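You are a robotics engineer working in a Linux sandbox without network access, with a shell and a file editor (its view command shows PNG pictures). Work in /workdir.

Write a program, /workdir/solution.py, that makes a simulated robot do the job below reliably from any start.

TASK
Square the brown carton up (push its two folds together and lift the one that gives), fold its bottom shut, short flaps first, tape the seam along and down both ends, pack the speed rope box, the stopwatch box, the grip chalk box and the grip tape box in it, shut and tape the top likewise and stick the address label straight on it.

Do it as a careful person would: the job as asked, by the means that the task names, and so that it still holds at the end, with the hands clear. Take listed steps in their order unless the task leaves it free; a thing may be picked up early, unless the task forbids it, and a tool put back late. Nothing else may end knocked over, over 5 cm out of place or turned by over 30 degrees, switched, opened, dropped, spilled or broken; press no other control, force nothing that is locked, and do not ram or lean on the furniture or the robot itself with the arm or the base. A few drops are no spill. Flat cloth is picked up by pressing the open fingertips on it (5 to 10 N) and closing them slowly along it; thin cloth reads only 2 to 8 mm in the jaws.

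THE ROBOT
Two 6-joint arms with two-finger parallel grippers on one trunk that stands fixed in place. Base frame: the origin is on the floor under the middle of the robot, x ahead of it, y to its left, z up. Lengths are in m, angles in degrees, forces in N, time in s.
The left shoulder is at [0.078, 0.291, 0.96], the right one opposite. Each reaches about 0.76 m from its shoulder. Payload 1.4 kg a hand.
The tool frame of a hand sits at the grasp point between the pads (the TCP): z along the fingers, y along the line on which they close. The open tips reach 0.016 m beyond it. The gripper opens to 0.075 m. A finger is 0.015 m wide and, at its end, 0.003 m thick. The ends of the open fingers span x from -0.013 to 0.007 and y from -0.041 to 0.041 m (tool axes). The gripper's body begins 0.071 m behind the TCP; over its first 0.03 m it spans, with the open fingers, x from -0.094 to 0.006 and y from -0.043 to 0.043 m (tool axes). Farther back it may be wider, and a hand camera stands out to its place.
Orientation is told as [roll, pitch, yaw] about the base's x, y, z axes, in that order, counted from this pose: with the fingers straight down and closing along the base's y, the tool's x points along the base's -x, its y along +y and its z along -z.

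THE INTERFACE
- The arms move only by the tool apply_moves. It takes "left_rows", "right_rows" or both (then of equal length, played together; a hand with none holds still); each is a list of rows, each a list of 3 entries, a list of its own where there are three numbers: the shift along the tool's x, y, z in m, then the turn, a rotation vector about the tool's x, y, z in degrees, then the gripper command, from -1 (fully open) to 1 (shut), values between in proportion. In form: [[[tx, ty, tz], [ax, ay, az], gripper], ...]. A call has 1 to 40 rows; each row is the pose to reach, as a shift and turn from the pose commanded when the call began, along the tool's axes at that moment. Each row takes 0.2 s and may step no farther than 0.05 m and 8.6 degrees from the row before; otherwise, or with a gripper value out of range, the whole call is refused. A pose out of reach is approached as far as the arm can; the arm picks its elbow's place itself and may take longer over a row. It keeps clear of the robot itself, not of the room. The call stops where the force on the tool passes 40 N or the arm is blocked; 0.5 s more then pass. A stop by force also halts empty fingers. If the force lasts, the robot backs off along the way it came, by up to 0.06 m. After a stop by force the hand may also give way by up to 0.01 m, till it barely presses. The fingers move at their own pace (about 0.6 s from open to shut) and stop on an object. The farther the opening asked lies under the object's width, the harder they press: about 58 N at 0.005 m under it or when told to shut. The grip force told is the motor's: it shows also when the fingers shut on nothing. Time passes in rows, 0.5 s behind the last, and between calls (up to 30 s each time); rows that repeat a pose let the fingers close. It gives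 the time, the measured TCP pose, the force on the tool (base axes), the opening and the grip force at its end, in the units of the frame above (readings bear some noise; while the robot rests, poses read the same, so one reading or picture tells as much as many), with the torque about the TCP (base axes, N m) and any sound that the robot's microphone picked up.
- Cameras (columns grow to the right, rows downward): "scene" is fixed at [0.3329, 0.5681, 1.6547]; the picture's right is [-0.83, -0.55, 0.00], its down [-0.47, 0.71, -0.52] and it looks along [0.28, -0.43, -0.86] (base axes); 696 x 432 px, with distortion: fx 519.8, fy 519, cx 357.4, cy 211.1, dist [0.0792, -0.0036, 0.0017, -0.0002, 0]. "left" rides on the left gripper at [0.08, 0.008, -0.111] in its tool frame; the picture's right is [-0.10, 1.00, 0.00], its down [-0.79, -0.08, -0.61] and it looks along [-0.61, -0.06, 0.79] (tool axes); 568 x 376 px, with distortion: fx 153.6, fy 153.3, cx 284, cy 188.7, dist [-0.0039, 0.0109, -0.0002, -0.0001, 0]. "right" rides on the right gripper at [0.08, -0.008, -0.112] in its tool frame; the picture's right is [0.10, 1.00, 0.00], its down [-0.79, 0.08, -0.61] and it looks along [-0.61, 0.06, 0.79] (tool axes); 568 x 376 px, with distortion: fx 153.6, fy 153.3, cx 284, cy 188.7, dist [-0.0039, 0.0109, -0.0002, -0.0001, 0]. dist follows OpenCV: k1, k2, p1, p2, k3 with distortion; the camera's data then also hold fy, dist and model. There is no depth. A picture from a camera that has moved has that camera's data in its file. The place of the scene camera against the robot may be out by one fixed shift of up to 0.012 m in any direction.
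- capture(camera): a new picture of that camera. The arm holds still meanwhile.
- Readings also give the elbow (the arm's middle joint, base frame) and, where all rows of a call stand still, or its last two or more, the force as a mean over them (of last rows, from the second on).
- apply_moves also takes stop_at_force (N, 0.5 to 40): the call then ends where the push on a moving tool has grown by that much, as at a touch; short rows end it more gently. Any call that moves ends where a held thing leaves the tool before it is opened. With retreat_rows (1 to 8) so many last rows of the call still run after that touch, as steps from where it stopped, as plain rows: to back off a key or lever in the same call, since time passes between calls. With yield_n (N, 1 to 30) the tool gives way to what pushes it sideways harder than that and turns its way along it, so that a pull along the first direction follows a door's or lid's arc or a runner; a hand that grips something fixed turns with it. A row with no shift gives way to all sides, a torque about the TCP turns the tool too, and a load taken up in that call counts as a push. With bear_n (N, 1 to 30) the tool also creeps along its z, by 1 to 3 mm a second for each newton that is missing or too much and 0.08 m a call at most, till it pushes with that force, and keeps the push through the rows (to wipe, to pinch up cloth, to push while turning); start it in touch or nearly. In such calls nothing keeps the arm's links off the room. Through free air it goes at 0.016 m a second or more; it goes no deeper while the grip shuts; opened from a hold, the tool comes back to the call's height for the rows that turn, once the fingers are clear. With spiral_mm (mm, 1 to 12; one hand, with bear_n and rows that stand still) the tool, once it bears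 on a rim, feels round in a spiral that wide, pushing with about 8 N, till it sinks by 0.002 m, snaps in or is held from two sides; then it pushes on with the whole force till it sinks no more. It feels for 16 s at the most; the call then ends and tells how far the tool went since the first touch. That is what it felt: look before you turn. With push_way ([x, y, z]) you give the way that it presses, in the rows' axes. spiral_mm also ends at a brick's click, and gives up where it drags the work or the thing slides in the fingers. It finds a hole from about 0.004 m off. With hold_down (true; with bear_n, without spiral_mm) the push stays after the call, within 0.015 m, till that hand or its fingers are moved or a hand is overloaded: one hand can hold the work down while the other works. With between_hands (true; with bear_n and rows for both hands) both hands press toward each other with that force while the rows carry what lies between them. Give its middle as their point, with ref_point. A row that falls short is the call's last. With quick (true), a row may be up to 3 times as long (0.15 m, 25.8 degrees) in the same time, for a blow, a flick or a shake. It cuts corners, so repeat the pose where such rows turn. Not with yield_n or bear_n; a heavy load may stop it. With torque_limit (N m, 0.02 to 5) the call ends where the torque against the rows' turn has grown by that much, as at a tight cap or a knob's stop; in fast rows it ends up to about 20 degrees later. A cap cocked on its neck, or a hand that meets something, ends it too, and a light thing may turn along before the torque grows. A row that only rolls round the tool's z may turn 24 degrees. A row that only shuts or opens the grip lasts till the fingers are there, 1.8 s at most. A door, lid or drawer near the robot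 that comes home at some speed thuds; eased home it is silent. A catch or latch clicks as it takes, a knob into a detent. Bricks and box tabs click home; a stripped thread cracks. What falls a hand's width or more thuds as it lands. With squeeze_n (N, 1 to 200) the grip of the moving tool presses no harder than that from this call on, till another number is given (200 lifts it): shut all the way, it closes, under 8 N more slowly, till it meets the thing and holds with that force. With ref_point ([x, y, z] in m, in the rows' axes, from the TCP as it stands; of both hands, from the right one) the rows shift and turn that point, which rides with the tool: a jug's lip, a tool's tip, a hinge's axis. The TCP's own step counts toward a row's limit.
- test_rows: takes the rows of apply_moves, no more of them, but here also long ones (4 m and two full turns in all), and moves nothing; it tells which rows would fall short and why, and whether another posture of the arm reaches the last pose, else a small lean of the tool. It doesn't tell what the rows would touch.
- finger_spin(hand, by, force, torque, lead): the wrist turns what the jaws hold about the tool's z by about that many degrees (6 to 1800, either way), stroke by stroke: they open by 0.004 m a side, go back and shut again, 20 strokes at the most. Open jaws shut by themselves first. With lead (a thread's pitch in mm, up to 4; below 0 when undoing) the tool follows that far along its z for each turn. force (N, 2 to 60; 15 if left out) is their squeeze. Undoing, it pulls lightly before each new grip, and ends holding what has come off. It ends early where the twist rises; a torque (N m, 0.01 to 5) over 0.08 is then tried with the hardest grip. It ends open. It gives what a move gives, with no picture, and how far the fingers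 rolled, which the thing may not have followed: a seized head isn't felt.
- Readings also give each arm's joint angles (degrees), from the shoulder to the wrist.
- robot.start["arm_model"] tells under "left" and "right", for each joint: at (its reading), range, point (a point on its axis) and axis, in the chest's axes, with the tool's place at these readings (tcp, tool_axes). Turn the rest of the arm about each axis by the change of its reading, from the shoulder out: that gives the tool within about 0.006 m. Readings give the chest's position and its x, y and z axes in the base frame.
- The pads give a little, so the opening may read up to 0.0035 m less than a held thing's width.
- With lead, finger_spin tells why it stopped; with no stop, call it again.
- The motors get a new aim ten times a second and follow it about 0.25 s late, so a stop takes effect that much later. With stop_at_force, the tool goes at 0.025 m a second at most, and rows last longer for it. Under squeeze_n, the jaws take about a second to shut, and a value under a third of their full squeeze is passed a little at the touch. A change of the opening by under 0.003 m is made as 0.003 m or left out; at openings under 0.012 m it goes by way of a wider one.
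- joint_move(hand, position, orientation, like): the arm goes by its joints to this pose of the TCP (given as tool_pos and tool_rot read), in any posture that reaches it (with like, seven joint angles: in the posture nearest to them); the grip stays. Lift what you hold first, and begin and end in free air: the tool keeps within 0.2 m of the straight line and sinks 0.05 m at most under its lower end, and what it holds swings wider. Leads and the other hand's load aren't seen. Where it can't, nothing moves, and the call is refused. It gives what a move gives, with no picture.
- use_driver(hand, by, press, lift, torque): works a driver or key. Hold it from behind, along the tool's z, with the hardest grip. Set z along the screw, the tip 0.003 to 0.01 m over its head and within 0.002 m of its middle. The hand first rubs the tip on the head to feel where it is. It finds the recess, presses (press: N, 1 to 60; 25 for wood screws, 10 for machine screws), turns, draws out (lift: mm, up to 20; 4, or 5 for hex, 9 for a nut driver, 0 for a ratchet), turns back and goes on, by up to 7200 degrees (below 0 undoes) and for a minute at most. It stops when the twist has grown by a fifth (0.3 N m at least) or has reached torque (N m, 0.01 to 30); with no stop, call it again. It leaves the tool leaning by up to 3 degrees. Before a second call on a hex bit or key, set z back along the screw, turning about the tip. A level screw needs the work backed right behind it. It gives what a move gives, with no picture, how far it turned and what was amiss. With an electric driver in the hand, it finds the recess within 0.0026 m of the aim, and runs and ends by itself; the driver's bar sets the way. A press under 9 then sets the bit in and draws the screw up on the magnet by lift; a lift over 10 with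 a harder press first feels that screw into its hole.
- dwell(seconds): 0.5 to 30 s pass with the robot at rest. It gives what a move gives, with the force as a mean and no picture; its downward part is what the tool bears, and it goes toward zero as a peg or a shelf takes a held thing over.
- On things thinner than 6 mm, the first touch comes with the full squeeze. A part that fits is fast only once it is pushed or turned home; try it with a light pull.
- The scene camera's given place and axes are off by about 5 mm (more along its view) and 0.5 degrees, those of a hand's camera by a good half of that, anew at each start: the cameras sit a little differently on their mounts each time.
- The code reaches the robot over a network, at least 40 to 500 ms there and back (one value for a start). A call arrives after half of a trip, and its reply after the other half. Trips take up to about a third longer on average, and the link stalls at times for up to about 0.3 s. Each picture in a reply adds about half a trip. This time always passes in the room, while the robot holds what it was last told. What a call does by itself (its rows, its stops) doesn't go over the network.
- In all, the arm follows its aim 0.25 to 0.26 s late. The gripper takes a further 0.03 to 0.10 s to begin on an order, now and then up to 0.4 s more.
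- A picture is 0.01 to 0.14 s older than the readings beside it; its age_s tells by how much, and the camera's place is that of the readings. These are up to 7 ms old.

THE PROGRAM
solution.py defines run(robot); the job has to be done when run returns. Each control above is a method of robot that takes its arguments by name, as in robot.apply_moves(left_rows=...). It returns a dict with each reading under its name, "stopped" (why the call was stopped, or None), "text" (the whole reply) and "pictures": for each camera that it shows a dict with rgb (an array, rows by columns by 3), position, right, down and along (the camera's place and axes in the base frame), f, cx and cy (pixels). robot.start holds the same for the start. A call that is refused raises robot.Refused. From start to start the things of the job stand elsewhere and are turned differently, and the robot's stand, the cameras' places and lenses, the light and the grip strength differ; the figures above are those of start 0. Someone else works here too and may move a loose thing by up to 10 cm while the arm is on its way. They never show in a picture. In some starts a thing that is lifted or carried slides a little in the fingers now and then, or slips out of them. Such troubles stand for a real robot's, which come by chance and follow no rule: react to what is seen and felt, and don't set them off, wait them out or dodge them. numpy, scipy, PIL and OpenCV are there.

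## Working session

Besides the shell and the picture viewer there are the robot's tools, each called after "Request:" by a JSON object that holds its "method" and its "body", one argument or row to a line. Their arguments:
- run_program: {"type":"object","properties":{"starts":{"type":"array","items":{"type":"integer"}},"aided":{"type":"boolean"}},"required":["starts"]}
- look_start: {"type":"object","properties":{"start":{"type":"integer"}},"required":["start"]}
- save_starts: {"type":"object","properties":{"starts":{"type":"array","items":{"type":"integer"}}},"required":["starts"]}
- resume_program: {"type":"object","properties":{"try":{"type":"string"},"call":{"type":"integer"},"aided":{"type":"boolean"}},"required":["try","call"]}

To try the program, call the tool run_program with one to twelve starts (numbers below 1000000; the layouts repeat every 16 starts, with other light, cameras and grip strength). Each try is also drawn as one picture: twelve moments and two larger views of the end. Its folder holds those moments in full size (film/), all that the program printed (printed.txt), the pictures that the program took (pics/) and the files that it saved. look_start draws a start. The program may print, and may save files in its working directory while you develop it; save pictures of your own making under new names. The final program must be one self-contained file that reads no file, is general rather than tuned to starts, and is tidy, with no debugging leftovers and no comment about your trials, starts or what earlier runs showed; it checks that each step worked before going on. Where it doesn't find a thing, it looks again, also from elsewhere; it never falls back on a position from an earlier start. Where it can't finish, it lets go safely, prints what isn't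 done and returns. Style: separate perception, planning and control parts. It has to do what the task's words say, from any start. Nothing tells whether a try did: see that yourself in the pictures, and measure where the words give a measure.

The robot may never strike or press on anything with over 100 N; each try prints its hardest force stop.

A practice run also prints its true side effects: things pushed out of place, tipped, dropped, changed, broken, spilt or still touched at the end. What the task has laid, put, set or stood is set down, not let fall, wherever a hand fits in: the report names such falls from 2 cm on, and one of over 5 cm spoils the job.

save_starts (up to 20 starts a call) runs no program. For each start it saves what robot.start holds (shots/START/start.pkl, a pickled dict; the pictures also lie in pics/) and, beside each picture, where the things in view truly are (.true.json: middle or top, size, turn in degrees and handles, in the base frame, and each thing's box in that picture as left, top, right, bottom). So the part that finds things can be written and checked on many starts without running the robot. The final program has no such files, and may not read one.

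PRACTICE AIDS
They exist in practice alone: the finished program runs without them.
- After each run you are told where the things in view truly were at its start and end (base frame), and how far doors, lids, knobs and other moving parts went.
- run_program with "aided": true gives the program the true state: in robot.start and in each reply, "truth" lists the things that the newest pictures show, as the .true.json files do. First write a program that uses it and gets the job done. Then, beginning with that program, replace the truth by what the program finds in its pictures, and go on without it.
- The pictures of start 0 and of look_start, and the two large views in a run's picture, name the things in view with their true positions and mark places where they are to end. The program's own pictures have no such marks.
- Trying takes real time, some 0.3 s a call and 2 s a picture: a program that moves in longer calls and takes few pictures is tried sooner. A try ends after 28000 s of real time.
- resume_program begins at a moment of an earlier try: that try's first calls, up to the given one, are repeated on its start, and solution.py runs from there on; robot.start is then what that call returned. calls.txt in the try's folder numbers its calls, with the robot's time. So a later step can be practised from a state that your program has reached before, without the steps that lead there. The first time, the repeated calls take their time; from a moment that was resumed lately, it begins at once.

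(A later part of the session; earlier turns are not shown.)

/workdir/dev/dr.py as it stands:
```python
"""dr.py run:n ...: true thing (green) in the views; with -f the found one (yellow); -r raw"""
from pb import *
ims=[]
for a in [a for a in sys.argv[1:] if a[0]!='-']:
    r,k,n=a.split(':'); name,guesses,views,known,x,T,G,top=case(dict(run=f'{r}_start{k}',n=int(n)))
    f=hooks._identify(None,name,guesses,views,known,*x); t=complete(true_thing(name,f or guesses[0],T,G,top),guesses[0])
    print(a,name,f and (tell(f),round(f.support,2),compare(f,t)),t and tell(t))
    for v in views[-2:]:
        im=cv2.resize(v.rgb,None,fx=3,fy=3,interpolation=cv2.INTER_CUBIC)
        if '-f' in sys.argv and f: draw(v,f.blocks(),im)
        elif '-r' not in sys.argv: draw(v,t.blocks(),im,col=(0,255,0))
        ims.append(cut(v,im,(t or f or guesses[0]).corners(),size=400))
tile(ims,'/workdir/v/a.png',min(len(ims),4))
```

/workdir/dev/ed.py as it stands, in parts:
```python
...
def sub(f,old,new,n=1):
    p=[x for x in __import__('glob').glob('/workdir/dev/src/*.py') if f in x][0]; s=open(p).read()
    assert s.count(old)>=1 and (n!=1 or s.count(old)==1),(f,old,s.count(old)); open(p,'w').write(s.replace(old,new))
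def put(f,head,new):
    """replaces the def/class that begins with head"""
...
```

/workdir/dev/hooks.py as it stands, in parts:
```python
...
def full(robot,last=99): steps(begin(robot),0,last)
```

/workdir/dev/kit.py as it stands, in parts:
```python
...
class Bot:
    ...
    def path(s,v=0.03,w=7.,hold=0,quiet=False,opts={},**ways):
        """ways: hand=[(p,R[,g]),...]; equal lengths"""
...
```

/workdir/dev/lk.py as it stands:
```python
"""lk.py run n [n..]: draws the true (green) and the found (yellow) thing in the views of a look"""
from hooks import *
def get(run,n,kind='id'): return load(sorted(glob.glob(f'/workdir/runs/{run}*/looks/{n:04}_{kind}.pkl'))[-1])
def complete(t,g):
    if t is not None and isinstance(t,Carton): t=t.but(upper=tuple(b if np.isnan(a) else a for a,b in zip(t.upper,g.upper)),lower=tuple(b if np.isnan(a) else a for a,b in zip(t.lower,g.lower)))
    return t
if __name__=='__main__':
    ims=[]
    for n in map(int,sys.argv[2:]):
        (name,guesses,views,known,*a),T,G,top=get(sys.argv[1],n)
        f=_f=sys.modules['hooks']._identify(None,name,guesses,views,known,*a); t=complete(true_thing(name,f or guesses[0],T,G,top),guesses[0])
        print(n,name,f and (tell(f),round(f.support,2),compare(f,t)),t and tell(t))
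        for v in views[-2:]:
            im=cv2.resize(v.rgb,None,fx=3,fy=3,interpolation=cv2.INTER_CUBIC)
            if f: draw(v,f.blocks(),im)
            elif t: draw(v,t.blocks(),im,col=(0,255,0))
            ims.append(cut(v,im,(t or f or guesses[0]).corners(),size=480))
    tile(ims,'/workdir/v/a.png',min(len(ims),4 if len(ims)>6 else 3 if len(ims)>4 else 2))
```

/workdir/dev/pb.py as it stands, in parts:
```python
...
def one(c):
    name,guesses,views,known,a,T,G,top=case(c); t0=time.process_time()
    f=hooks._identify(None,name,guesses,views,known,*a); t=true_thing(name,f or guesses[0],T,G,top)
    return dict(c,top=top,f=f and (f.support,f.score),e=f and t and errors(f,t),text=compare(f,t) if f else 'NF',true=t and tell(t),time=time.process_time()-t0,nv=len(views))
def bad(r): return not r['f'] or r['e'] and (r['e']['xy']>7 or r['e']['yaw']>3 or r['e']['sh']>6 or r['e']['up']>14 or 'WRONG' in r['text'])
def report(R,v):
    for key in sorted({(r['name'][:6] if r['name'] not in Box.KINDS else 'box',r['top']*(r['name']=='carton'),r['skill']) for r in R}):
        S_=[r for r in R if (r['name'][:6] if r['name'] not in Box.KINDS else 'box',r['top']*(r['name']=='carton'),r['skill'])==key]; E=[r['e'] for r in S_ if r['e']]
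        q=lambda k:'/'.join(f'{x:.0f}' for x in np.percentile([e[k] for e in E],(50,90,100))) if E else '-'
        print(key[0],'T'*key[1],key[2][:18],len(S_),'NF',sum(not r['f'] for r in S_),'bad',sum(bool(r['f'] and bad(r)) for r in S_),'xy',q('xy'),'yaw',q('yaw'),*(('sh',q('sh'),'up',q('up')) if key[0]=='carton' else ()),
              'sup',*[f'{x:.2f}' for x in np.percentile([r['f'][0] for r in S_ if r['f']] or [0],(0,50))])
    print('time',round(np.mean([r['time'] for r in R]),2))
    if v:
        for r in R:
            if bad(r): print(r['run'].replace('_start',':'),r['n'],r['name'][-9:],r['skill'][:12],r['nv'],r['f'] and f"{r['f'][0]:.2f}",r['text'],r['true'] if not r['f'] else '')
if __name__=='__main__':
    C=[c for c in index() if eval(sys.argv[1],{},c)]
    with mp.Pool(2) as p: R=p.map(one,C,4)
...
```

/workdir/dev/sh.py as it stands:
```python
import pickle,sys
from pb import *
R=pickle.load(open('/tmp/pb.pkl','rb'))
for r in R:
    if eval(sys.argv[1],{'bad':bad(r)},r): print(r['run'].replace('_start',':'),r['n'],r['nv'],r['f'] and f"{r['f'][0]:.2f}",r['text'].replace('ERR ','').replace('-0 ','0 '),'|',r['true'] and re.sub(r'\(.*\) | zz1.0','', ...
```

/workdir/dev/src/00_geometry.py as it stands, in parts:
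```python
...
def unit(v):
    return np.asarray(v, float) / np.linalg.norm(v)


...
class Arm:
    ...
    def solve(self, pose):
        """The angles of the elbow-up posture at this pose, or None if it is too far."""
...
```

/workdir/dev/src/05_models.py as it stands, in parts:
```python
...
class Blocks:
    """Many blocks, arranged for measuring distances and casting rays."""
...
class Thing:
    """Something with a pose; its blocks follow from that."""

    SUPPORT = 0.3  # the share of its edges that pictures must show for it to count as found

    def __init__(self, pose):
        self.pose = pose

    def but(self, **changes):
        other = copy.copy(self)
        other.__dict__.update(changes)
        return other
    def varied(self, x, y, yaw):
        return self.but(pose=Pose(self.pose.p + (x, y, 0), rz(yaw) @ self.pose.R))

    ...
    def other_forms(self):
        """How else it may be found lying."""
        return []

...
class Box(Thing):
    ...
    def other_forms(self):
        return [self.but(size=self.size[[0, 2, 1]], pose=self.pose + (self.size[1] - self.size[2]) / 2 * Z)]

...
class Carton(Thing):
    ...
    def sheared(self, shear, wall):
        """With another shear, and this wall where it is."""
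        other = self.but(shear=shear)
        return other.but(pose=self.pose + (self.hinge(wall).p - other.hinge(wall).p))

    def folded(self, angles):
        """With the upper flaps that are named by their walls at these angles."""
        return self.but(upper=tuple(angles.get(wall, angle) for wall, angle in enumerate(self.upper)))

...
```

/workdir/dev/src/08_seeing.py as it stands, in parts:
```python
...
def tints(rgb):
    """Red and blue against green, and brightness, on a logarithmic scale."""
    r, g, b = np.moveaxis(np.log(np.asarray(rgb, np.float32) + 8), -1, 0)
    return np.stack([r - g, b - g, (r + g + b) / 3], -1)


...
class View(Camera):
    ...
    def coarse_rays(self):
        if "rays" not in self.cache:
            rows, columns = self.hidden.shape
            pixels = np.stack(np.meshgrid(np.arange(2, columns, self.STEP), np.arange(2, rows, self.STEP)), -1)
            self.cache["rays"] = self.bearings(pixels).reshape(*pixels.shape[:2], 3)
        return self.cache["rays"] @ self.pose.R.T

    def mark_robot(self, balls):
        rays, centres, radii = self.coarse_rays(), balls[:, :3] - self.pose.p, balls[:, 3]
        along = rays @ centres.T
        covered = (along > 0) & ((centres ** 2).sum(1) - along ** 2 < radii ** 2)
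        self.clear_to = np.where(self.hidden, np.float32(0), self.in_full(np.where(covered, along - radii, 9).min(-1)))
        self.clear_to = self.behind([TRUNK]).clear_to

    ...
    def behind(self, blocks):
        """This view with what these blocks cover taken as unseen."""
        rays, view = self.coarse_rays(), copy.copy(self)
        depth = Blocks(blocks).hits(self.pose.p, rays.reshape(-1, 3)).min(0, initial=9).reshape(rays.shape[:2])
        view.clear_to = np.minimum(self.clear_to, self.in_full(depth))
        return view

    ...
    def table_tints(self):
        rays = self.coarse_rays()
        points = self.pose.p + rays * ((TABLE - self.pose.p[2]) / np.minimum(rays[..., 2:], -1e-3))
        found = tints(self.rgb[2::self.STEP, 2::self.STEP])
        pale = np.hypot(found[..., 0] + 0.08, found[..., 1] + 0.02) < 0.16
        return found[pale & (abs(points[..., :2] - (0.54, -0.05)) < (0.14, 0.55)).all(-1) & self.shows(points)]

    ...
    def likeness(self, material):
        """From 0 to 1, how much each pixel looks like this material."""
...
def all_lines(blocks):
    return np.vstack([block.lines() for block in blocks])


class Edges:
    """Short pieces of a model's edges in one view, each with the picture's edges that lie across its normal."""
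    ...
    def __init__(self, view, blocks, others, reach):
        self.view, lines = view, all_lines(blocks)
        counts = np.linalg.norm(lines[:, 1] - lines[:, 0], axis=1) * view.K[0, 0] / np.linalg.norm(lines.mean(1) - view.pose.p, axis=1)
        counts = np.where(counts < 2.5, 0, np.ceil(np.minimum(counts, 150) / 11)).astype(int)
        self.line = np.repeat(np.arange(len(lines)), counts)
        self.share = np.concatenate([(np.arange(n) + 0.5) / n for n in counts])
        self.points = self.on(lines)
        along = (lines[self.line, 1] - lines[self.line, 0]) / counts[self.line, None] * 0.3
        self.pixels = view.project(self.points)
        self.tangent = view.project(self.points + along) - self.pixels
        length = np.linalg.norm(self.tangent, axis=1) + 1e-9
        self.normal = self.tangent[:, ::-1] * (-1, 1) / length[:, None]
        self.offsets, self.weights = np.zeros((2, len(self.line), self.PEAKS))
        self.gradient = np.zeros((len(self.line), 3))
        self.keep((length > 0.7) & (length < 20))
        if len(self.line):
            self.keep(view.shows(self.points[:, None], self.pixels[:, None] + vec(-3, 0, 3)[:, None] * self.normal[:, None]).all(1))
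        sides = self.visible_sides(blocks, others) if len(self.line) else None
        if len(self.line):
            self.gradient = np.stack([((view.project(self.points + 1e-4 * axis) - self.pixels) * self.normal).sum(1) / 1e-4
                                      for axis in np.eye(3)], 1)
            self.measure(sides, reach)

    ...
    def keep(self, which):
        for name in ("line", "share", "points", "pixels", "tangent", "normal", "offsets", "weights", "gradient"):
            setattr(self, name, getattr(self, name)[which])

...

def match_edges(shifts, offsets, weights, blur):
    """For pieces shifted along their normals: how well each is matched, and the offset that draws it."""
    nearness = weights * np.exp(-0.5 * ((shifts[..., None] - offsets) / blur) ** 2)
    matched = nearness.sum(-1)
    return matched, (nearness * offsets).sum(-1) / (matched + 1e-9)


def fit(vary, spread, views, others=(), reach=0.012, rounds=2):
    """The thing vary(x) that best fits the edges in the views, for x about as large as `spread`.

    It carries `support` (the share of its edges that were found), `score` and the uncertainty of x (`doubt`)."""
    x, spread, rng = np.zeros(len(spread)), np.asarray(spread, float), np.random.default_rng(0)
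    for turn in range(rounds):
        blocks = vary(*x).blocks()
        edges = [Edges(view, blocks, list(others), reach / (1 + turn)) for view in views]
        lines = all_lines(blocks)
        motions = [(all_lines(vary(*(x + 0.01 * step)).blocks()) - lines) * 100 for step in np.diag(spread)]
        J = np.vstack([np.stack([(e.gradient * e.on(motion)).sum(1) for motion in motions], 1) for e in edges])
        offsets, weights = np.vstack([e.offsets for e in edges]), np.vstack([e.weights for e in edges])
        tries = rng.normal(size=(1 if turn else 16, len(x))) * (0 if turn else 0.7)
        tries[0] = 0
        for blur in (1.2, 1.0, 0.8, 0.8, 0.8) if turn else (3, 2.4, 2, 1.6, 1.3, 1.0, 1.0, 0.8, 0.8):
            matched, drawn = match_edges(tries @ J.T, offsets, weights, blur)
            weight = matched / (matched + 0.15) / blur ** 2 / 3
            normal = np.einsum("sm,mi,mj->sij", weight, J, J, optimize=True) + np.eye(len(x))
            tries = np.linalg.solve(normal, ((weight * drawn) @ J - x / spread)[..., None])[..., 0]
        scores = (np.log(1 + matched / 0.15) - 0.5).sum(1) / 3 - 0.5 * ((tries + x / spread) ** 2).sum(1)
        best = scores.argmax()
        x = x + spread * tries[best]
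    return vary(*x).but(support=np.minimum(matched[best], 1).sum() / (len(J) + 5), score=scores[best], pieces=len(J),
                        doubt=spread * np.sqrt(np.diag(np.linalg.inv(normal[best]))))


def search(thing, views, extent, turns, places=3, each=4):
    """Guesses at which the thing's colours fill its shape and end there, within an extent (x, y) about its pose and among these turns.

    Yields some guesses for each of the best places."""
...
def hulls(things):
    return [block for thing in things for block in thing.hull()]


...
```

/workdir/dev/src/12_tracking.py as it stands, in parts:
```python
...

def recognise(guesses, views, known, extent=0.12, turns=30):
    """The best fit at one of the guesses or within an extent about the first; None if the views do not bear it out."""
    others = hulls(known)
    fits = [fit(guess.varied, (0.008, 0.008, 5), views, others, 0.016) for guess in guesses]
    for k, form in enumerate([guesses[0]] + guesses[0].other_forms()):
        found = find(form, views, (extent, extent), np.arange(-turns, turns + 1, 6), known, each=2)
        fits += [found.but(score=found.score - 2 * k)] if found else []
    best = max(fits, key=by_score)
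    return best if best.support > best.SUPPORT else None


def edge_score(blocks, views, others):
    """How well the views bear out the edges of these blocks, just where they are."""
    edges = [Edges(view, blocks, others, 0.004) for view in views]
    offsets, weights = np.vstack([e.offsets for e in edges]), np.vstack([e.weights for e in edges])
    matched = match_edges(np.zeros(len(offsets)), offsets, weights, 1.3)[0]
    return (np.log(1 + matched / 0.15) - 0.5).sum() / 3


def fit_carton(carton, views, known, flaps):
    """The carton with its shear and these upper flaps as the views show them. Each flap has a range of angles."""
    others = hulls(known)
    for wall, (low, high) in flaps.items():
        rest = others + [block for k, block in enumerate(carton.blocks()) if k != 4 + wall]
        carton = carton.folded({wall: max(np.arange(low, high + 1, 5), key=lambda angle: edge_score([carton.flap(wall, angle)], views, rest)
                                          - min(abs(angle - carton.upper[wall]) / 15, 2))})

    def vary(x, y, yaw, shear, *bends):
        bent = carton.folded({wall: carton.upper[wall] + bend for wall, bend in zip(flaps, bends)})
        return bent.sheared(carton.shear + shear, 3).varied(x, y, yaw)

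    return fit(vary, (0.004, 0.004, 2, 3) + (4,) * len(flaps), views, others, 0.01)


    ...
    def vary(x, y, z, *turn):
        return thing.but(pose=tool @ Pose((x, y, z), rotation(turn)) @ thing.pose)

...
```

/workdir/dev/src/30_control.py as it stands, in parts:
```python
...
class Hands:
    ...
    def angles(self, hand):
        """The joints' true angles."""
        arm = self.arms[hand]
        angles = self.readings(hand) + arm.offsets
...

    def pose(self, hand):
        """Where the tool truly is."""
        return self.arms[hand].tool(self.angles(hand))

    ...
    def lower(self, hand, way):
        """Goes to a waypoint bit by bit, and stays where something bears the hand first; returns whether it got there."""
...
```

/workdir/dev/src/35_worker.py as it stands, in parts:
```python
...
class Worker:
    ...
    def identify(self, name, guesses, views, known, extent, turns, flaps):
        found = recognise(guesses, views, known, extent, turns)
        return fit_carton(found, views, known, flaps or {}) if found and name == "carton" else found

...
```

```bash
cd /workdir/dev; export OMP_NUM_THREADS=1 OPENBLAS_NUM_THREADS=1; cp -r src /tmp/src_c15; cat ed.py | head -30; cat > /tmp/e.py <<'EOF'
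import sys; sys.path.insert(0,'/workdir/dev')
from ed import *
sub('08_','''        counts = np.linalg.norm(lines[:, 1] - lines[:, 0], axis=1) * view.K[0, 0] / np.linalg.norm(lines.mean(1) - view.pose.p, axis=1)
        counts = np.where(counts < 2.5, 0, np.ceil(np.minimum(counts, 150) / 11)).astype(int)
''','''        scale = view.K[0, 0] / np.linalg.norm(lines.mean(1) - view.pose.p, axis=1)
        counts = np.linalg.norm(lines[:, 1] - lines[:, 0], axis=1) * np.minimum(scale, P.scale)
        counts = np.where(counts < 2.5, 0, np.ceil(counts / 11)).astype(int)
''')
sub('08_','self.keep((length > 0.7) & (length < 20))','self.keep((length > 0.7) & (length < 30))')
put('08_','def match_edges','''class P:
    scale, rough, wobble, shake, area = 700, 0.001, 0.4, 0.0, 4e-4


def match_edges(shifts, offsets, weights, blur):
    """For pieces shifted along their normals: how well each is matched, and the offset that draws it."""
    nearness = weights * np.exp(-0.5 * ((shifts[..., None] - offsets) / blur[:, None]) ** 2)
    matched = nearness.sum(-1)
    return matched, (nearness * offsets).sum(-1) / (matched + 1e-9)


def colour_fill(blocks, views, others):
    """The area, in square metres, that these blocks cover in the views, and how much of it has their colours."""
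    area = filled = 0
    for view in views:
        rays, corners = view.coarse_rays(), np.vstack([block.corners() for block in blocks]) - view.pose.p
        middle = unit(corners.mean(0))
        near = rays @ middle > max((corners @ middle / np.linalg.norm(corners, axis=1)).min(), 0) - 0.01
        hits = Blocks(blocks + others).hits(view.pose.p, rays[near])
        first, depth = hits.argmin(0), hits.min(0)
        sizes = (np.minimum(depth, 0.35) * view.STEP / view.K[0, 0]) ** 2 * (rays[near] @ view.pose.R[:, 2]) ** 3
        sizes *= depth < view.coarse(view.clear_to)[near]
        for k, block in enumerate(blocks):
            area += sizes[first == k].sum()
            filled += (sizes * view.coarse(view.likeness(block.material))[near])[first == k].sum()
    return area, filled
''')
put('08_','def fit(','''def fit(vary, spread, views, others=(), reach=0.012, rounds=2):
    """The thing vary(x) that best fits the edges in the views, for x about as large as `spread`. The cameras may wobble a little.

    It carries `support` (the share of its edges that were found), `score` and the uncertainty of x (`doubt`)."""
    count, spread, rng = len(spread), np.asarray(spread, float), np.random.default_rng(0)
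    x = np.zeros(count + 3 * len(views))
    for turn in range(rounds):
        blocks = vary(*x[:count] * spread).blocks()
        edges = [Edges(view, blocks, list(others), reach / (1 + turn)) for view in views]
        lines, moved = all_lines(blocks), x * (np.arange(len(x)) < count)
        motions = [(all_lines(vary(*(x[:count] + 0.01 * step) * spread).blocks()) - lines) * 100 for step in np.eye(count)]
        J = np.hstack([np.vstack([np.stack([(e.gradient * e.on(motion)).sum(1) for motion in motions], 1) for e in edges]),
                       block_diag(*[np.cross(e.points - e.view.pose.p, e.gradient) * np.radians(P.wobble) for e in edges])])
        offsets, weights = np.vstack([e.offsets for e in edges]), np.vstack([e.weights for e in edges])
        roughness = P.rough * np.concatenate([np.linalg.norm(e.gradient, axis=1) for e in edges])
        tries = x - moved + 0.7 * rng.normal(size=(1 if turn else 16, len(x))) * (np.arange(len(x)) < count)
        tries[0] = x - moved
        for blur in (1.2, 1.0, 0.8, 0.8, 0.8) if turn else (3, 2.4, 2, 1.6, 1.3, 1.0, 1.0, 0.8, 0.8):
            blur = np.hypot(blur, roughness * blur / 0.8)
            matched, drawn = match_edges(tries @ J.T, offsets, weights, blur)
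            weight = matched / (matched + 0.15) / blur ** 2 / 3
            normal = np.einsum("sm,mi,mj->sij", weight, J, J, optimize=True) + np.eye(len(x))
            tries = np.linalg.solve(normal, ((weight * drawn) @ J - moved)[..., None])[..., 0]
        scores = (np.log(1 + matched / 0.15) - 0.5).sum(1) / 3 - 0.5 * ((tries + moved) ** 2).sum(1)
        best = scores.argmax()
        x = moved + tries[best]
    return vary(*x[:count] * spread).but(support=np.minimum(matched[best], 1).sum() / (len(J) + 5), score=scores[best], pieces=len(J),
                                         doubt=spread * np.sqrt(np.diag(np.linalg.inv(normal[best])))[:count])
''')
sub('08_','''    def mark_robot(self, balls):''','''    def coarse(self, image):
        return image[2::self.STEP, 2::self.STEP]

    def mark_robot(self, balls):''')
sub('08_','tints(self.rgb[2::self.STEP, 2::self.STEP])','tints(self.coarse(self.rgb))')
sub('12_','weights, 1.3)[0]','weights, np.full(len(offsets), 1.3))[0]')
sub('05_','SUPPORT = 0.3 ','SUPPORT = 0.12 ')
EOF
python /tmp/e.py; sed -n 1,25p src/00_geometry.py; grep -n "match_edges\|doubt\|\.pieces\|\.filled\|SUPPORT\| fit(" src/*.py | cut -c1-170
```

```text
"""helpers for editing the sources"""
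import re
def sub(f,old,new,n=1):
    p=[x for x in __import__('glob').glob('/workdir/dev/src/*.py') if f in x][0]; s=open(p).read()
    assert s.count(old)>=1 and (n!=1 or s.count(old)==1),(f,old,s.count(old)); open(p,'w').write(s.replace(old,new))
def put(f,head,new):
    """replaces the def/class that begins with head"""
    p=[x for x in __import__('glob').glob('/workdir/dev/src/*.py') if f in x][0]; s=open(p).read()
    ms=list(re.finditer(r'^( *)'+re.escape(head),s,re.M)); assert len(ms)==1,(head,len(ms)); m=ms[0]; ind=len(m.group(1))
    e=re.compile(r'\n+ {0,%d}[^ \n]'%ind).search(s,m.end()); end=e.start() if e else len(s.rstrip('\n'))
    start=m.start()
    if not new.strip(): start=len(s[:start].rstrip('\n'))
    open(p,'w').write(s[:start]+new.strip('\n')+s[end:])
import contextlib
import copy
import functools
import itertools
import math
import re

import cv2
import numpy as np
from scipy.spatial.transform import Rotation

# =====================================================================================
# Geometry: rotations, the arms' kinematics, cameras
# =====================================================================================

HANDS = ("left", "right")
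OTHER, SIDE = {"left": "right", "right": "left"}, {"left": -1, "right": 1}
X, Y, Z = np.eye(3)
FREE = np.zeros(3)
SHUT, WIDE, TIP = 0.0, 0.075, 0.016 * Z
FINGERS_DOWN = np.diag([-1.0, 1.0, -1.0])


class Failed(Exception):
    """A step that could not be done or confirmed."""
src/05_models.py:78:    SUPPORT = 0.12  # the share of its edges that pictures must show for it to count as found
src/05_models.py:115:    SUPPORT = 0.2
src/05_models.py:172:    SIZE, SUPPORT = vec(0.107, 0.117, 0.073), 0.18
src/08_seeing.py:201:def match_edges(shifts, offsets, weights, blur):
src/08_seeing.py:225:def fit(vary, spread, views, others=(), reach=0.012, rounds=2):
src/08_seeing.py:228:    It carries `support` (the share of its edges that were found), `score` and the uncertainty of x (`doubt`)."""
src/08_seeing.py:244:            matched, drawn = match_edges(tries @ J.T, offsets, weights, blur)
src/08_seeing.py:252:                                         doubt=spread * np.sqrt(np.diag(np.linalg.inv(normal[best])))[:count])
src/08_seeing.py:308:        if max(fits, key=by_score).support > 1.3 * thing.SUPPORT:
src/08_seeing.py:311:    return best if best.support > thing.SUPPORT else None
src/10_calibration.py:136:            matched, drawn = match_edges(J @ step, offsets, weights, width)
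src/10_calibration.py:168:        if placard.filled > 0.25:
src/12_tracking.py:16:    return best if best.support > best.SUPPORT else None
src/12_tracking.py:23:    matched = match_edges(np.zeros(len(offsets)), offsets, weights, np.full(len(offsets), 1.3))[0]
src/12_tracking.py:39:    return fit(vary, (0.004, 0.004, 2, 3) + (4,) * len(flaps), views, others, 0.01)
src/12_tracking.py:47:    found = fit(vary, (0.005, 0.001, 0.005, 1, 6, 1), views, others, 0.016)
src/35_worker.py:200:        if found.support > found.SUPPORT:
```

```bash
cd /workdir/dev; cat src/10_calibration.py
```

```text
# =====================================================================================
# Perception: calibration of the arms from what their cameras see
# =====================================================================================

def gripper_mask(view, arm, opening):
    """True on the pixels of a hand camera that the hand itself covers."""
    camera = copy.copy(view)
    camera.pose = arm.mount
    mask = np.zeros(view.rgb.shape[:2], np.uint8)
    solids = [[(x, y, z) for x in (-0.09, -0.002) for y in (-0.05, 0.05) for z in (-0.072, -0.1)],
              [(x, y, z) for x in (-0.075, -0.012) for y in (-0.032, 0.032) for z in (-0.09, -0.16)]]
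    for s in (-1, 1):
        inner = s * opening / 2
        solids.append([(x, inner + s * y, 0.017) for x in (-0.008, 0.008) for y in (0, 0.004)]
                      + [(x, inner + s * y, -0.072) for x in (-0.07, 0.002) for y in (0, 0.028)])
    for solid in solids:
        cv2.fillConvexPoly(mask, cv2.convexHull(np.round(camera.project(np.array(solid))).astype(np.int32)), 1)
    return cv2.dilate(mask, np.ones((5, 5), np.uint8)) > 0


def find_features(view):
    """Bearings and descriptors of a picture's SIFT features."""
    gray = cv2.cvtColor(view.rgb, cv2.COLOR_RGB2GRAY)
    sift = cv2.SIFT_create(1200, 4, 0.015, 10, 1.2, True)
    points, descriptors = sift.detectAndCompute(gray, (~view.hidden).astype(np.uint8))
    if len(points) < 10:
        return np.zeros((0, 3)), np.zeros((0, 128), np.float32)
    return view.bearings([k.pt for k in points]), np.sqrt(descriptors / descriptors.sum(1, keepdims=True))


def match_features(views, most=60):
    """Rows of (view, view, bearing, bearing) for the features that two pictures share."""
    features = [find_features(view) for view in views]
    rng = np.random.default_rng(0)
    rows = []
    for i, (rays_i, descriptors_i) in enumerate(features):
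        for j, (rays_j, descriptors_j) in enumerate(features[:i]):
            if min(len(rays_i), len(rays_j)) == 0 or views[i].pose.gap(views[j].pose)[0] < 0.03:
                continue
            likeness = descriptors_i @ descriptors_j.T
            a, b = np.arange(len(rays_i)), likeness.argmax(1)
            mutual = likeness.argmax(0)[b] == a
            best = likeness[a, b]
            likeness[a, b] = 0
            a = a[mutual & (1 - best < 0.55 * (1 - likeness.max(1)))]
            if len(a) >= 8:
                rows += [(i, j, *rays_i[k], *rays_j[b[k]]) for k in rng.permutation(a)[:most]]
    return np.array(rows).reshape(-1, 8)


class Calibration:
    """The joint offsets, arm bases and camera mounts under which all pictures agree with each other and with the things' shapes."""

    ARM_SPREAD = [0.7, 0.8, 0.8, 2.0, 2.5, 2.5] + [0.002] * 3 + [0.25] * 3 + [0.002, 0.002, 0.004, 0.4, 0.5]
    VIEW_SPREAD = [0.0006] * 3 + [0.12] * 3
    THING_SPREAD = (0.03, 0.03, 6.0)

    def __init__(self, arms, views):
        self.arms, self.views, self.matches = arms, views, match_features(views)
        self.own = len(self.ARM_SPREAD)
        self.spread = np.r_[self.ARM_SPREAD * 2, self.VIEW_SPREAD * len(views)]
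        self.x = np.zeros(len(self.spread))
        self.advance(0)
        for scale in np.r_[np.geomspace(0.06, 0.003, 12), [0.003] * 3]:
            normal, gradient = self.feature_equations(self.camera_motions(), scale)
            self.advance(np.linalg.solve(normal, gradient))

    def unknowns(self, k):
        first = self.own * HANDS.index(self.views[k].name)
        return np.r_[first:first + self.own, 2 * self.own + 6 * k + np.arange(6)]

    def camera(self, k, own):
        """The pose of a view's camera, its mount and its arm's base, under these values of its unknowns."""
        view = self.views[k]
        arm = self.arms[view.name]
        mount = Pose(arm.nominal_mount.p + own[6:9], rotation(own[9:12]) @ arm.nominal_mount.R)
        base = arm.nominal_base @ Pose(own[12:15], rotation((own[15], own[16], 0)))
        pose = arm.chain(view.angles + own[:6], base)[1] @ mount
        return Pose(pose.p + own[-6:-3], rotation(own[-3:]) @ pose.R), mount, base

    def advance(self, step):
        self.x += step
        for k, view in enumerate(self.views):
            arm, own = self.arms[view.name], (self.x * self.spread)[self.unknowns(k)]
            view.pose, arm.mount, arm.base = self.camera(k, own)
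            arm.offsets = own[:6]

    def camera_motions(self):
        """How each camera shifts and turns with each unknown."""
        motions = np.zeros((len(self.views), 6, len(self.x)))
        for k, view in enumerate(self.views):
            unknowns = self.unknowns(k)
            own, here = (self.x * self.spread)[unknowns], self.camera(k, (self.x * self.spread)[unknowns])[0]
            for n, step in zip(unknowns, np.diag(0.01 * self.spread[unknowns])):
                moved = self.camera(k, own + step)[0]
                motions[k, :, n] = 100 * np.r_[moved.p - here.p, cv2.Rodrigues(moved.R @ here.R.T)[0][:, 0]]
        return motions

    def feature_equations(self, motions, scale):
        """Normal equations that make the rays of matched features meet and keep the unknowns small."""
        first, second = self.matches[:, :2].astype(int).T
        p, R = np.array([view.pose.p for view in self.views]), np.array([view.pose.R for view in self.views])
        a = np.einsum("nij,nj->ni", R[first], self.matches[:, 2:5])
        b = np.einsum("nij,nj->ni", R[second], self.matches[:, 5:8])
        base = p[second] - p[first]
        normal, at_a, at_b = np.cross(a, b), np.cross(b, base), np.cross(base, a)
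        size = np.sqrt((at_a ** 2).sum(1) + (at_b ** 2).sum(1))
        error = (normal * base).sum(1) / size
        along = normal - base * ((normal * base).sum(1) / (base ** 2).sum(1))[:, None]
        J = np.zeros((len(error), len(self.views), 6))
        J[np.arange(len(error)), first] = np.hstack([-along, np.cross(a, at_a)]) / size[:, None]
        J[np.arange(len(error)), second] = np.hstack([along, np.cross(b, at_b)]) / size[:, None]
        J = J.reshape(len(error), -1) @ motions.reshape(-1, len(self.x))
        weight = 1 / (1 + (error / scale) ** 2) ** 2 / (2 * scale) ** 2
        return J.T @ (J * weight[:, None]) + np.eye(len(self.x)), -J.T @ (weight * error) - self.x

    def refine(self, things, reach, blur):
        """Adjusts the arms and the things together, by the things' edges. Returns the things."""
        motions, size = self.camera_motions(), len(self.x)
        rows, edges = [], []
        for n, thing in enumerate(things):
            blocks, others = thing.blocks(), [b for other in things if other is not thing for b in other.blocks()]
            shifts = [(all_lines(thing.varied(*step).blocks()) - all_lines(blocks)) * 100 for step in np.diag(self.THING_SPREAD) / 100]
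            for view, motion in zip(self.views, motions):
                e = Edges(view, blocks, others, reach)
                J = np.zeros((len(e.line), size + 3 * len(things)))
                J[:, :size] = -np.hstack([e.gradient, np.cross(e.points - view.pose.p, e.gradient)]) @ motion
                J[:, size + 3 * n:size + 3 * n + 3] = np.stack([(e.gradient * e.on(shift)).sum(1) for shift in shifts], 1)
                rows.append(J), edges.append(e)
        J, offsets, weights = np.vstack(rows), np.vstack([e.offsets for e in edges]), np.vstack([e.weights for e in edges])
        normal, gradient, step = np.eye(J.shape[1]), np.zeros(J.shape[1]), np.zeros(J.shape[1])
        normal[:size, :size], gradient[:size] = self.feature_equations(motions, 0.002 * blur + 0.001)
        for width in np.geomspace(blur, max(0.8, blur / 3), 8):
            matched, drawn = match_edges(J @ step, offsets, weights, width)
            weight = matched / (matched + 0.15) / width ** 2 / 3
            step = np.linalg.solve(normal + J.T @ (J * weight[:, None]), gradient + J.T @ (weight * drawn))
        self.advance(step[:size])
        self.support = np.minimum(matched, 1).mean()
        return [thing.varied(*change) for thing, change in zip(things, step[size:].reshape(-1, 3) * self.THING_SPREAD)]


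def take_stock(arms, views):
    """Calibrates the arms on views of the whole table and returns the things in them by name; None for those not found."""
    calibration, things = Calibration(arms, views), {}

    def add(name, *guess, **settings):
        things[name] = find(guess[0], views, *guess[1:], [t for t in things.values() if t and type(t) is not Mat], **settings)

    def refine(*stages):
        names = [name for name, thing in things.items() if thing]
        for reach, blur in stages:
            things.update(zip(names, calibration.refine([things[name] for name in names], reach, blur)))

    add("carton", Carton.lying(0.45, -0.08, -90, 3.4), (0.2, 0.25), np.arange(-96, 97, 6), each=2)
    add("mat", Mat(Pose((0.45, -0.1, MAT - 0.001))), (0.16, 0.2), np.arange(-8, 9, 4), each=1)
    add("tape gun", Gun(Pose((0.5, -0.42, Gun.HEIGHT))), (0.22, 0.25), np.arange(0, 360, 6), each=2)
    if all(things.values()):
        refine((0.025, 7), (0.015, 3), (0.008, 1.5))
        middle = things["mat"].pose.p
        add("label feeder", Feeder(Pose((middle[0] + 0.26, -0.3, TABLE + Feeder.SIZE[2] / 2))), (0.15, 0.25), np.arange(-48, 49, 6))
        for name, (_, size) in Box.KINDS.items():
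            add(name, Box(name, Pose((middle[0] + 0.1, 0.05, TABLE + size[2] / 2))), (0.23, 0.48), np.arange(0, 180, 6))
        refine((0.015, 3), (0.008, 1.5), (0.006, 1))
        masked = [view.behind(hulls(filter(None, things.values()))) for view in views]
        placard = next(search(Placard(Pose((middle[0] + 0.28, 0.08, TABLE))), masked, (0.15, 0.3), np.arange(-20, 21, 4)))[0]
        if placard.filled > 0.25:
            things["placard"] = placard
    return things
```

```bash
cd /workdir/dev; export OMP_NUM_THREADS=1 OPENBLAS_NUM_THREADS=1; cat > /tmp/e.py <<'EOF'
import sys; sys.path.insert(0,'/workdir/dev')
from ed import *
sub('05_','SUPPORT = 0.12 ','SUPPORT = 0.3 ')
sub('00_','from scipy.spatial','from scipy.linalg import block_diag\nfrom scipy.spatial')
sub('08_','/ blur[:, None])','/ np.reshape(blur, (-1, 1)))')
sub('12_','np.full(len(offsets), 1.3))','np.hypot(1.3, roughness(edges)))')
sub('08_','''        roughness = P.rough * np.concatenate([np.linalg.norm(e.gradient, axis=1) for e in edges])
''','')
sub('08_','np.hypot(blur, roughness * blur / 0.8)','blur * np.hypot(1, roughness(edges) / 0.8)')
sub('08_','def colour_fill','''def roughness(edges):
    """By how many pixels the model may miss each piece."""
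    return P.rough * np.concatenate([np.linalg.norm(e.gradient, axis=1) for e in edges])


def colour_fill''')
put('12_','def recognise','''def fill_score(blocks, views, others):
    area, filled = colour_fill(blocks, views, others)
    return (filled - P.half * area) / P.area, filled / (area + 2e-4)


def refit(thing, views, others, flaps):
    """The thing where the views show it, close to where it is taken to be. Its score counts its colours, too."""
    thing = fit_carton(thing, views, others, flaps) if isinstance(thing, Carton) else fit(thing.varied, (0.008, 0.008, 5), views, others, 0.016)
    score, filled = fill_score(thing.blocks(), views, others)
    return thing.but(score=thing.score + score, filled=filled)


def recognise(guesses, views, known, extent, turns, flaps):
    """The best fit at one of the guesses or within an extent about the first; None if the views do not bear it out."""
    others = hulls(known)
    fits, masked = [refit(guess, views, others, flaps) for guess in guesses], [view.behind(others) for view in views]
    for k, form in enumerate([guesses[0]] + guesses[0].other_forms()):
        for place in search(form, masked, (extent, extent), np.arange(-turns, turns + 1, 6), places=2, each=2):
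            fits += [found.but(score=found.score - P.away - 2 * k) for found in (refit(guess, views, others, flaps) for guess in place)]
    best = max(fits, key=by_score)
    best = max([best, refit(best, views, others, flaps)], key=by_score)
    return best if best.support > 0.1 else None
''')
put('12_','def fit_carton','''def fit_carton(carton, views, others, flaps):
    """The carton with its shear and upper flaps as the views show them; some flaps are sought in a range of angles."""
    def vary(x, y, yaw, shear, *bends):
        return carton.folded(dict(enumerate(np.add(carton.upper, bends)))).sheared(carton.shear + shear, 3).varied(x, y, yaw)

    def likelihood(wall, angle):
        flap, rest = [carton.flap(wall, angle)], others + [block for k, block in enumerate(carton.blocks()) if k != 4 + wall]
        return edge_score(flap, views, rest) + P.flapfill * fill_score(flap, views, rest)[0] - min(abs(angle - carton.upper[wall]) / 15, 2)

    slack = P.shear if abs(carton.lower[0]) < 45 and carton.upper[1] < 45 else 1.5
    carton = fit(vary, (0.008, 0.008, 5, slack) + (P.bend,) * 4, views, others, 0.016)
    for wall, (low, high) in flaps.items():
        carton = carton.folded({wall: max(np.arange(low, high + 1, 5), key=functools.partial(likelihood, wall))})
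    return fit(vary, (0.004, 0.004, 2, slack / 2) + (P.bend,) * 4, views, others, 0.01)
''')
sub('08_','''scale, rough, wobble, shake, area = 700, 0.001, 0.4, 0.0, 4e-4''','''scale, rough, wobble, area, half, away, flapfill, shear, bend = 700, 0.001, 0.4, 4e-4, 0.5, 1, 0.3, 6, 3''')
sub('35_','''        found = recognise(guesses, views, known, extent, turns)
        return fit_carton(found, views, known, flaps or {}) if found and name == "carton" else found''','''        return recognise(guesses, views, known, extent, turns, flaps or {})''')
EOF
python /tmp/e.py
python - <<'EOF'
import re
s=open('pb.py').read()
s=s.replace("if __name__=='__main__':\n","for _a in sys.argv[1:]:\n    if _a.startswith('P.'): exec(_a,sol.__dict__)\nif __name__=='__main__':\n").replace("f=f and (f.support,f.score)","f=f and (f.support,f.score,f.filled)")
s=s.replace("""'sup',*[f'{x:.2f}' for x in np.percentile([r['f'][0] for r in S_ if r['f']] or [0],(0,50))])""","""'sup',*[f'{x:.2f}'[1:] for x in np.percentile([r['f'][0] for r in S_ if r['f']] or [0],(0,50))],'fill',*[f'{x:.2f}'[1:] for x in np.percentile([r['f'][2] for r in S_ if r['f']] or [0],(0,50))])""")
open('pb.py','w').write(s)
EOF
time python pb.py "n%2==0"
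```

```text
addres  press_label 1 NF 0 bad 0 xy 1/1/1 yaw 0/0/0 sup .47 .47 fill .50 .50
addres  recover 1 NF 1 bad 0 xy - yaw - sup .00 .00 fill .00 .00
box  drag_box 7 NF 0 bad 1 xy 2/5/7 yaw 0/1/1 sup .14 .63 fill .00 .75
box  ferry 97 NF 0 bad 13 xy 2/14/48 yaw 0/1/11 sup .32 .59 fill .37 .67
box  put_in 26 NF 0 bad 0 xy 2/2/3 yaw 0/1/1 sup .41 .61 fill .56 .69
box  recover 1 NF 0 bad 0 xy 6/6/6 yaw 0/0/0 sup .46 .46 fill .47 .47
box  take_box 8 NF 0 bad 0 xy 1/3/4 yaw 0/1/1 sup .46 .59 fill .59 .70
carton  break_open 10 NF 0 bad 0 xy 3/4/5 yaw 0/0/1 sh 1/1/1 up 2/2/3 sup .52 .61 fill .97 .98
carton  crease_long_flap 17 NF 0 bad 6 xy 1/2/2 yaw 0/1/1 sh 0/1/1 up 11/16/16 sup .35 .44 fill .48 .85
carton  crease_short_flap 23 NF 0 bad 4 xy 2/19/62 yaw 0/1/8 sh 1/15/44 up 5/9/13 sup .25 .48 fill .61 .83
carton  drag_flat 37 NF 0 bad 0 xy 2/4/5 yaw 0/1/1 sh 1/1/1 up 3/4/5 sup .57 .72 fill .98 .99
carton  hold_flaps_shut 9 NF 0 bad 0 xy 2/3/3 yaw 0/1/1 sh 0/1/1 up 1/2/3 sup .29 .52 fill .61 .86
carton  overbend_folds 8 NF 0 bad 1 xy 3/11/27 yaw 0/1/1 sh 0/7/16 up 2/3/5 sup .33 .62 fill .91 .97
carton  press_long_flaps 6 NF 0 bad 0 xy 2/3/3 yaw 0/0/0 sh 0/1/1 up 2/3/3 sup .44 .53 fill .63 .83
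carton  recover 8 NF 0 bad 5 xy 3/29/47 yaw 0/2/6 sh 1/9/26 up 5/110/117 sup .17 .40 fill .29 .77
carton  slide_by_the_sides 7 NF 0 bad 0 xy 1/2/3 yaw 0/0/0 sh 0/0/0 up 2/4/5 sup .48 .54 fill .70 .85
carton  stand_on_its_head 10 NF 0 bad 4 xy 3/48/84 yaw 1/8/34 sh 1/17/18 up 3/5/6 sup .26 .48 fill .59 .82
carton  take_by_the_folds 21 NF 0 bad 2 xy 3/5/7 yaw 0/0/1 sh 0/1/11 up 2/3/10 sup .33 .64 fill .97 .99
carton  tape_seam 7 NF 0 bad 0 xy 1/2/2 yaw 0/1/1 sh 0/1/1 up 2/3/3 sup .32 .50 fill .54 .70
carton  tow 5 NF 0 bad 0 xy 1/3/3 yaw 0/0/0 sh 0/1/1 up 2/2/2 sup .51 .52 fill .80 .82
carton  tumble_once 13 NF 0 bad 0 xy 3/4/5 yaw 0/1/1 sh 0/1/1 up 0/0/0 sup .53 .64 fill .75 .91
carton T crease_spread_flap 5 NF 0 bad 5 xy 3/3/4 yaw 0/0/0 sh 0/0/0 up 23/25/25 sup .33 .43 fill .54 .68
carton T hold_flaps_shut 4 NF 0 bad 0 xy 1/2/2 yaw 0/1/1 sh 0/0/0 up 1/2/2 sup .45 .51 fill .72 .74
carton T lay_label 7 NF 0 bad 0 xy 3/3/4 yaw 0/0/1 sh 0/0/1 up 2/2/3 sup .40 .48 fill .61 .62
carton T part_boxes 2 NF 0 bad 0 xy 2/2/2 yaw 0/1/1 sh 0/0/0 up 2/3/3 sup .44 .50 fill .58 .64
carton T press_top_short_fl 5 NF 0 bad 0 xy 1/2/3 yaw 0/1/1 sh 1/1/1 up 2/4/4 sup .41 .48 fill .60 .75
carton T put_in 45 NF 0 bad 1 xy 1/2/4 yaw 0/0/1 sh 0/0/1 up 2/3/133 sup .26 .53 fill .37 .71
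carton T recover 35 NF 0 bad 15 xy 2/3/32 yaw 0/1/1 sh 0/1/1 up 6/111/150 sup .28 .47 fill .52 .71
carton T shove_rope 3 NF 0 bad 0 xy 1/2/2 yaw 0/0/0 sh 0/0/0 up 2/2/2 sup .40 .56 fill .53 .69
carton T slide_by_the_sides 1 NF 0 bad 0 xy 2/2/2 yaw 0/0/0 sh 0/0/0 up 1/1/1 sup .50 .50 fill .79 .79
carton T spread_long_flaps 5 NF 0 bad 0 xy 1/2/2 yaw 0/0/0 sh 0/0/0 up 3/4/5 sup .59 .66 fill .73 .85
carton T tape_seam 7 NF 0 bad 1 xy 2/3/3 yaw 0/0/1 sh 0/0/0 up 1/17/40 sup .42 .46 fill .64 .67
carton T tow 15 NF 0 bad 0 xy 2/3/3 yaw 0/0/1 sh 0/0/0 up 1/2/3 sup .38 .56 fill .45 .83
label   take_label 2 NF 1 bad 0 xy 3/3/3 yaw 1/1/1 sup .25 .25 fill .61 .61
tape g  put_gun 24 NF 0 bad 0 xy 3/5/7 yaw 0/1/1 sup .22 .56 fill .47 .87
tape g  take_gun 27 NF 0 bad 0 xy 3/4/5 yaw 1/1/1 sup .24 .65 fill .17 .85
time 1.44
real	6m12.247s
user	12m9.615s
sys	0m5.798s
```

```bash
cd /workdir/dev; export OMP_NUM_THREADS=1 OPENBLAS_NUM_THREADS=1; sed -i "s/f\"{r\['f'\]\[0\]:.2f}\"/f\"{r['f'][0]:.2f} {r['f'][2]:.2f}\"/" sh.py; python sh.py "bad and skill not in ('recover','crease_long_flap','crease_spread_flap')"; python sh.py "name=='label feeder' or name=='address label'"
```

```text
101:1 668 2 0.48 0.69 -2,1,0 y0.1 t0 sh0 up[-2 0 -1 -41] | y-36 sh90 up[90 90 90 90]
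102:2 508 1 0.35 0.66 14,23,-17 y-0.6 t0 TILT 25 | y-90
102:2 564 1 0.41 0.71 -3,13,-17 y2.0 t0 TILT 24 | y-88
102:4 594 1 0.37 0.72 5,13,-18 y-6.3 t0 TILT 26 | y-92
102:4 686 1 0.42 0.79 4,48,-54 y11.4 t0 TILT 27 | y-88
102:4 792 1 0.44 0.72 10,12,-54 y-2.4 t0 TILT 27 | y-88
102:6 94 2 0.41 0.97 -5,-4,-25 y0.1 t0 sh11 up[0 3 0 1] | y-95 zz0.0 sh59 up[0 0 0 1]
102:6 122 2 0.34 0.75 -17,40,-1 y5.0 t1 sh16 up[-2 0 0 6] | y-91 sh71 up[0 3 0 1]
102:6 448 1 0.41 0.70 11,23,-17 y-0.1 t0 TILT 25 | y-89
102:6 548 1 0.51 0.64 0,1,0 y4.0 t0 TILT 31 | y-86
102:7 98 2 0.49 0.86 -9,15,0 y1.9 t0 sh6 up[-2 1 -4 5] | y-90 sh72 up[0 1 0 0]
102:7 522 1 0.50 0.68 -2,27,-17 y0.9 t0 TILT 25 | y-90
102:7 534 1 0.39 0.57 1,21,0 y0.8 t0 TILT 25 | y-90
102:9 480 1 0.46 0.71 -3,14,-17 y2.3 t0 TILT 25 | y-89
102:9 534 1 0.34 0.68 14,13,-17 y-1.9 t0 TILT 25 | y-88
103:11 98 2 0.33 0.99 -0,-7,-15 y0.5 t0 sh7 up[0 -10 -5 0] | y-72 zz-0.0 sh44 up[0 0 0 0]
103:11 146 2 0.48 0.88 -6,6,-1 y1.1 t0 sh-1 up[-7 -5 5 4] | y-91 sh89 up[0 2 2 1]
103:11 514 1 0.37 0.57 -4,12,0 y2.3 t0 | y109
103:11 674 2 0.41 0.72 0,1,0 y-0.7 t0 sh1 up[0 -1 -2 133] | y1 sh90 up[-1 -66 -1 -66]
103:11 700 1 0.36 0.56 19,-0,-1 y2.0 t0 TILT 1 | y88
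103:11 1018 1 None NF | y19
103:12 124 2 0.42 0.85 -3,8,0 y2.0 t0 sh-1 up[-1 1 1 1] | y-90 sh82 up[0 2 0 0]
103:12 430 1 0.14 0.00 6,-3,-1 y-0.1 t0 TILT 2 | y44
103:13 184 2 0.25 0.94 2,-62,0 y7.9 t0 sh-30 up[-2 1 -2 5] | y-90 sh120 up[0 1 1 0]
103:13 232 2 0.44 0.79 -17,49,0 y1.3 t1 sh-44 up[0 2 0 3] | y-90 sh131 up[0 2 0 0]
103:8 226 2 0.39 0.79 -9,19,0 y2.9 t0 sh-17 up[-9 5 -2 8] | y-90 sh118 up[0 -1 7 0]
103:9 192 2 0.33 0.92 -1,-27,7 y0.3 t0 sh-16 up[1 5 -1 nan] | y-89 zz0.0 sh86 up[0 0 0 nan]
103:9 202 2 0.26 0.80 -65,52,1 y34.1 t1 sh18 up[1 2 0 1] | y-90 sh67 up[-1 5 0 0]
100:3 866 1 0.25 0.61 -3,-1,0 y1.2 t0 | y13
103:11 1016 2 None NF | y-75
103:11 1018 1 None NF | y19
103:14 902 2 0.47 0.50 -0,-1,0 y0.1 t0 | y-13
```

```bash
cd /workdir/dev; export OMP_NUM_THREADS=1 OPENBLAS_NUM_THREADS=1; python dr.py 102:6:122 103:9:202 103:13:232 103:8:226 -f | cut -c1-200
```

```text
102:6:122 carton ('(0.442,0.000,0.846) y-86 zz1.0 sh87 up[-2 3 -0 7]', np.float64(0.34), 'ERR -17,40,-1 y5.0 t1 sh16 up[-2 -0 -0 6]') (0.459,-0.040,0.847) y-91 zz1.0 sh71 up[-0 3 0 1]
103:9:202 carton ('(0.403,0.015,0.846) y-56 zz1.0 sh85 up[0 7 -0 1]', np.float64(0.26), 'ERR -65,52,1 y34.1 t1 sh18 up[1 2 -0 1]') (0.468,-0.037,0.845) y-90 zz1.0 sh67 up[-1 5 -0 0]
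103:13:232 carton ('(0.455,-0.075,0.846) y-89 zz1.0 sh87 up[-0 4 0 3]', np.float64(0.44), 'ERR -17,49,0 y1.3 t1 sh-44 up[-0 2 -0 3]') (0.472,-0.124,0.846) y-90 zz1.0 sh131 up[-0 2 0 0]
103:8:226 carton ('(0.433,-0.084,0.846) y-87 zz1.0 sh101 up[-10 4 6 8]', np.float64(0.39), 'ERR -9,19,0 y2.9 t0 sh-17 up[-9 5 -2 8]') (0.442,-0.103,0.846) y-90 zz1.0 sh118 up[-0 -1 7 0]
```

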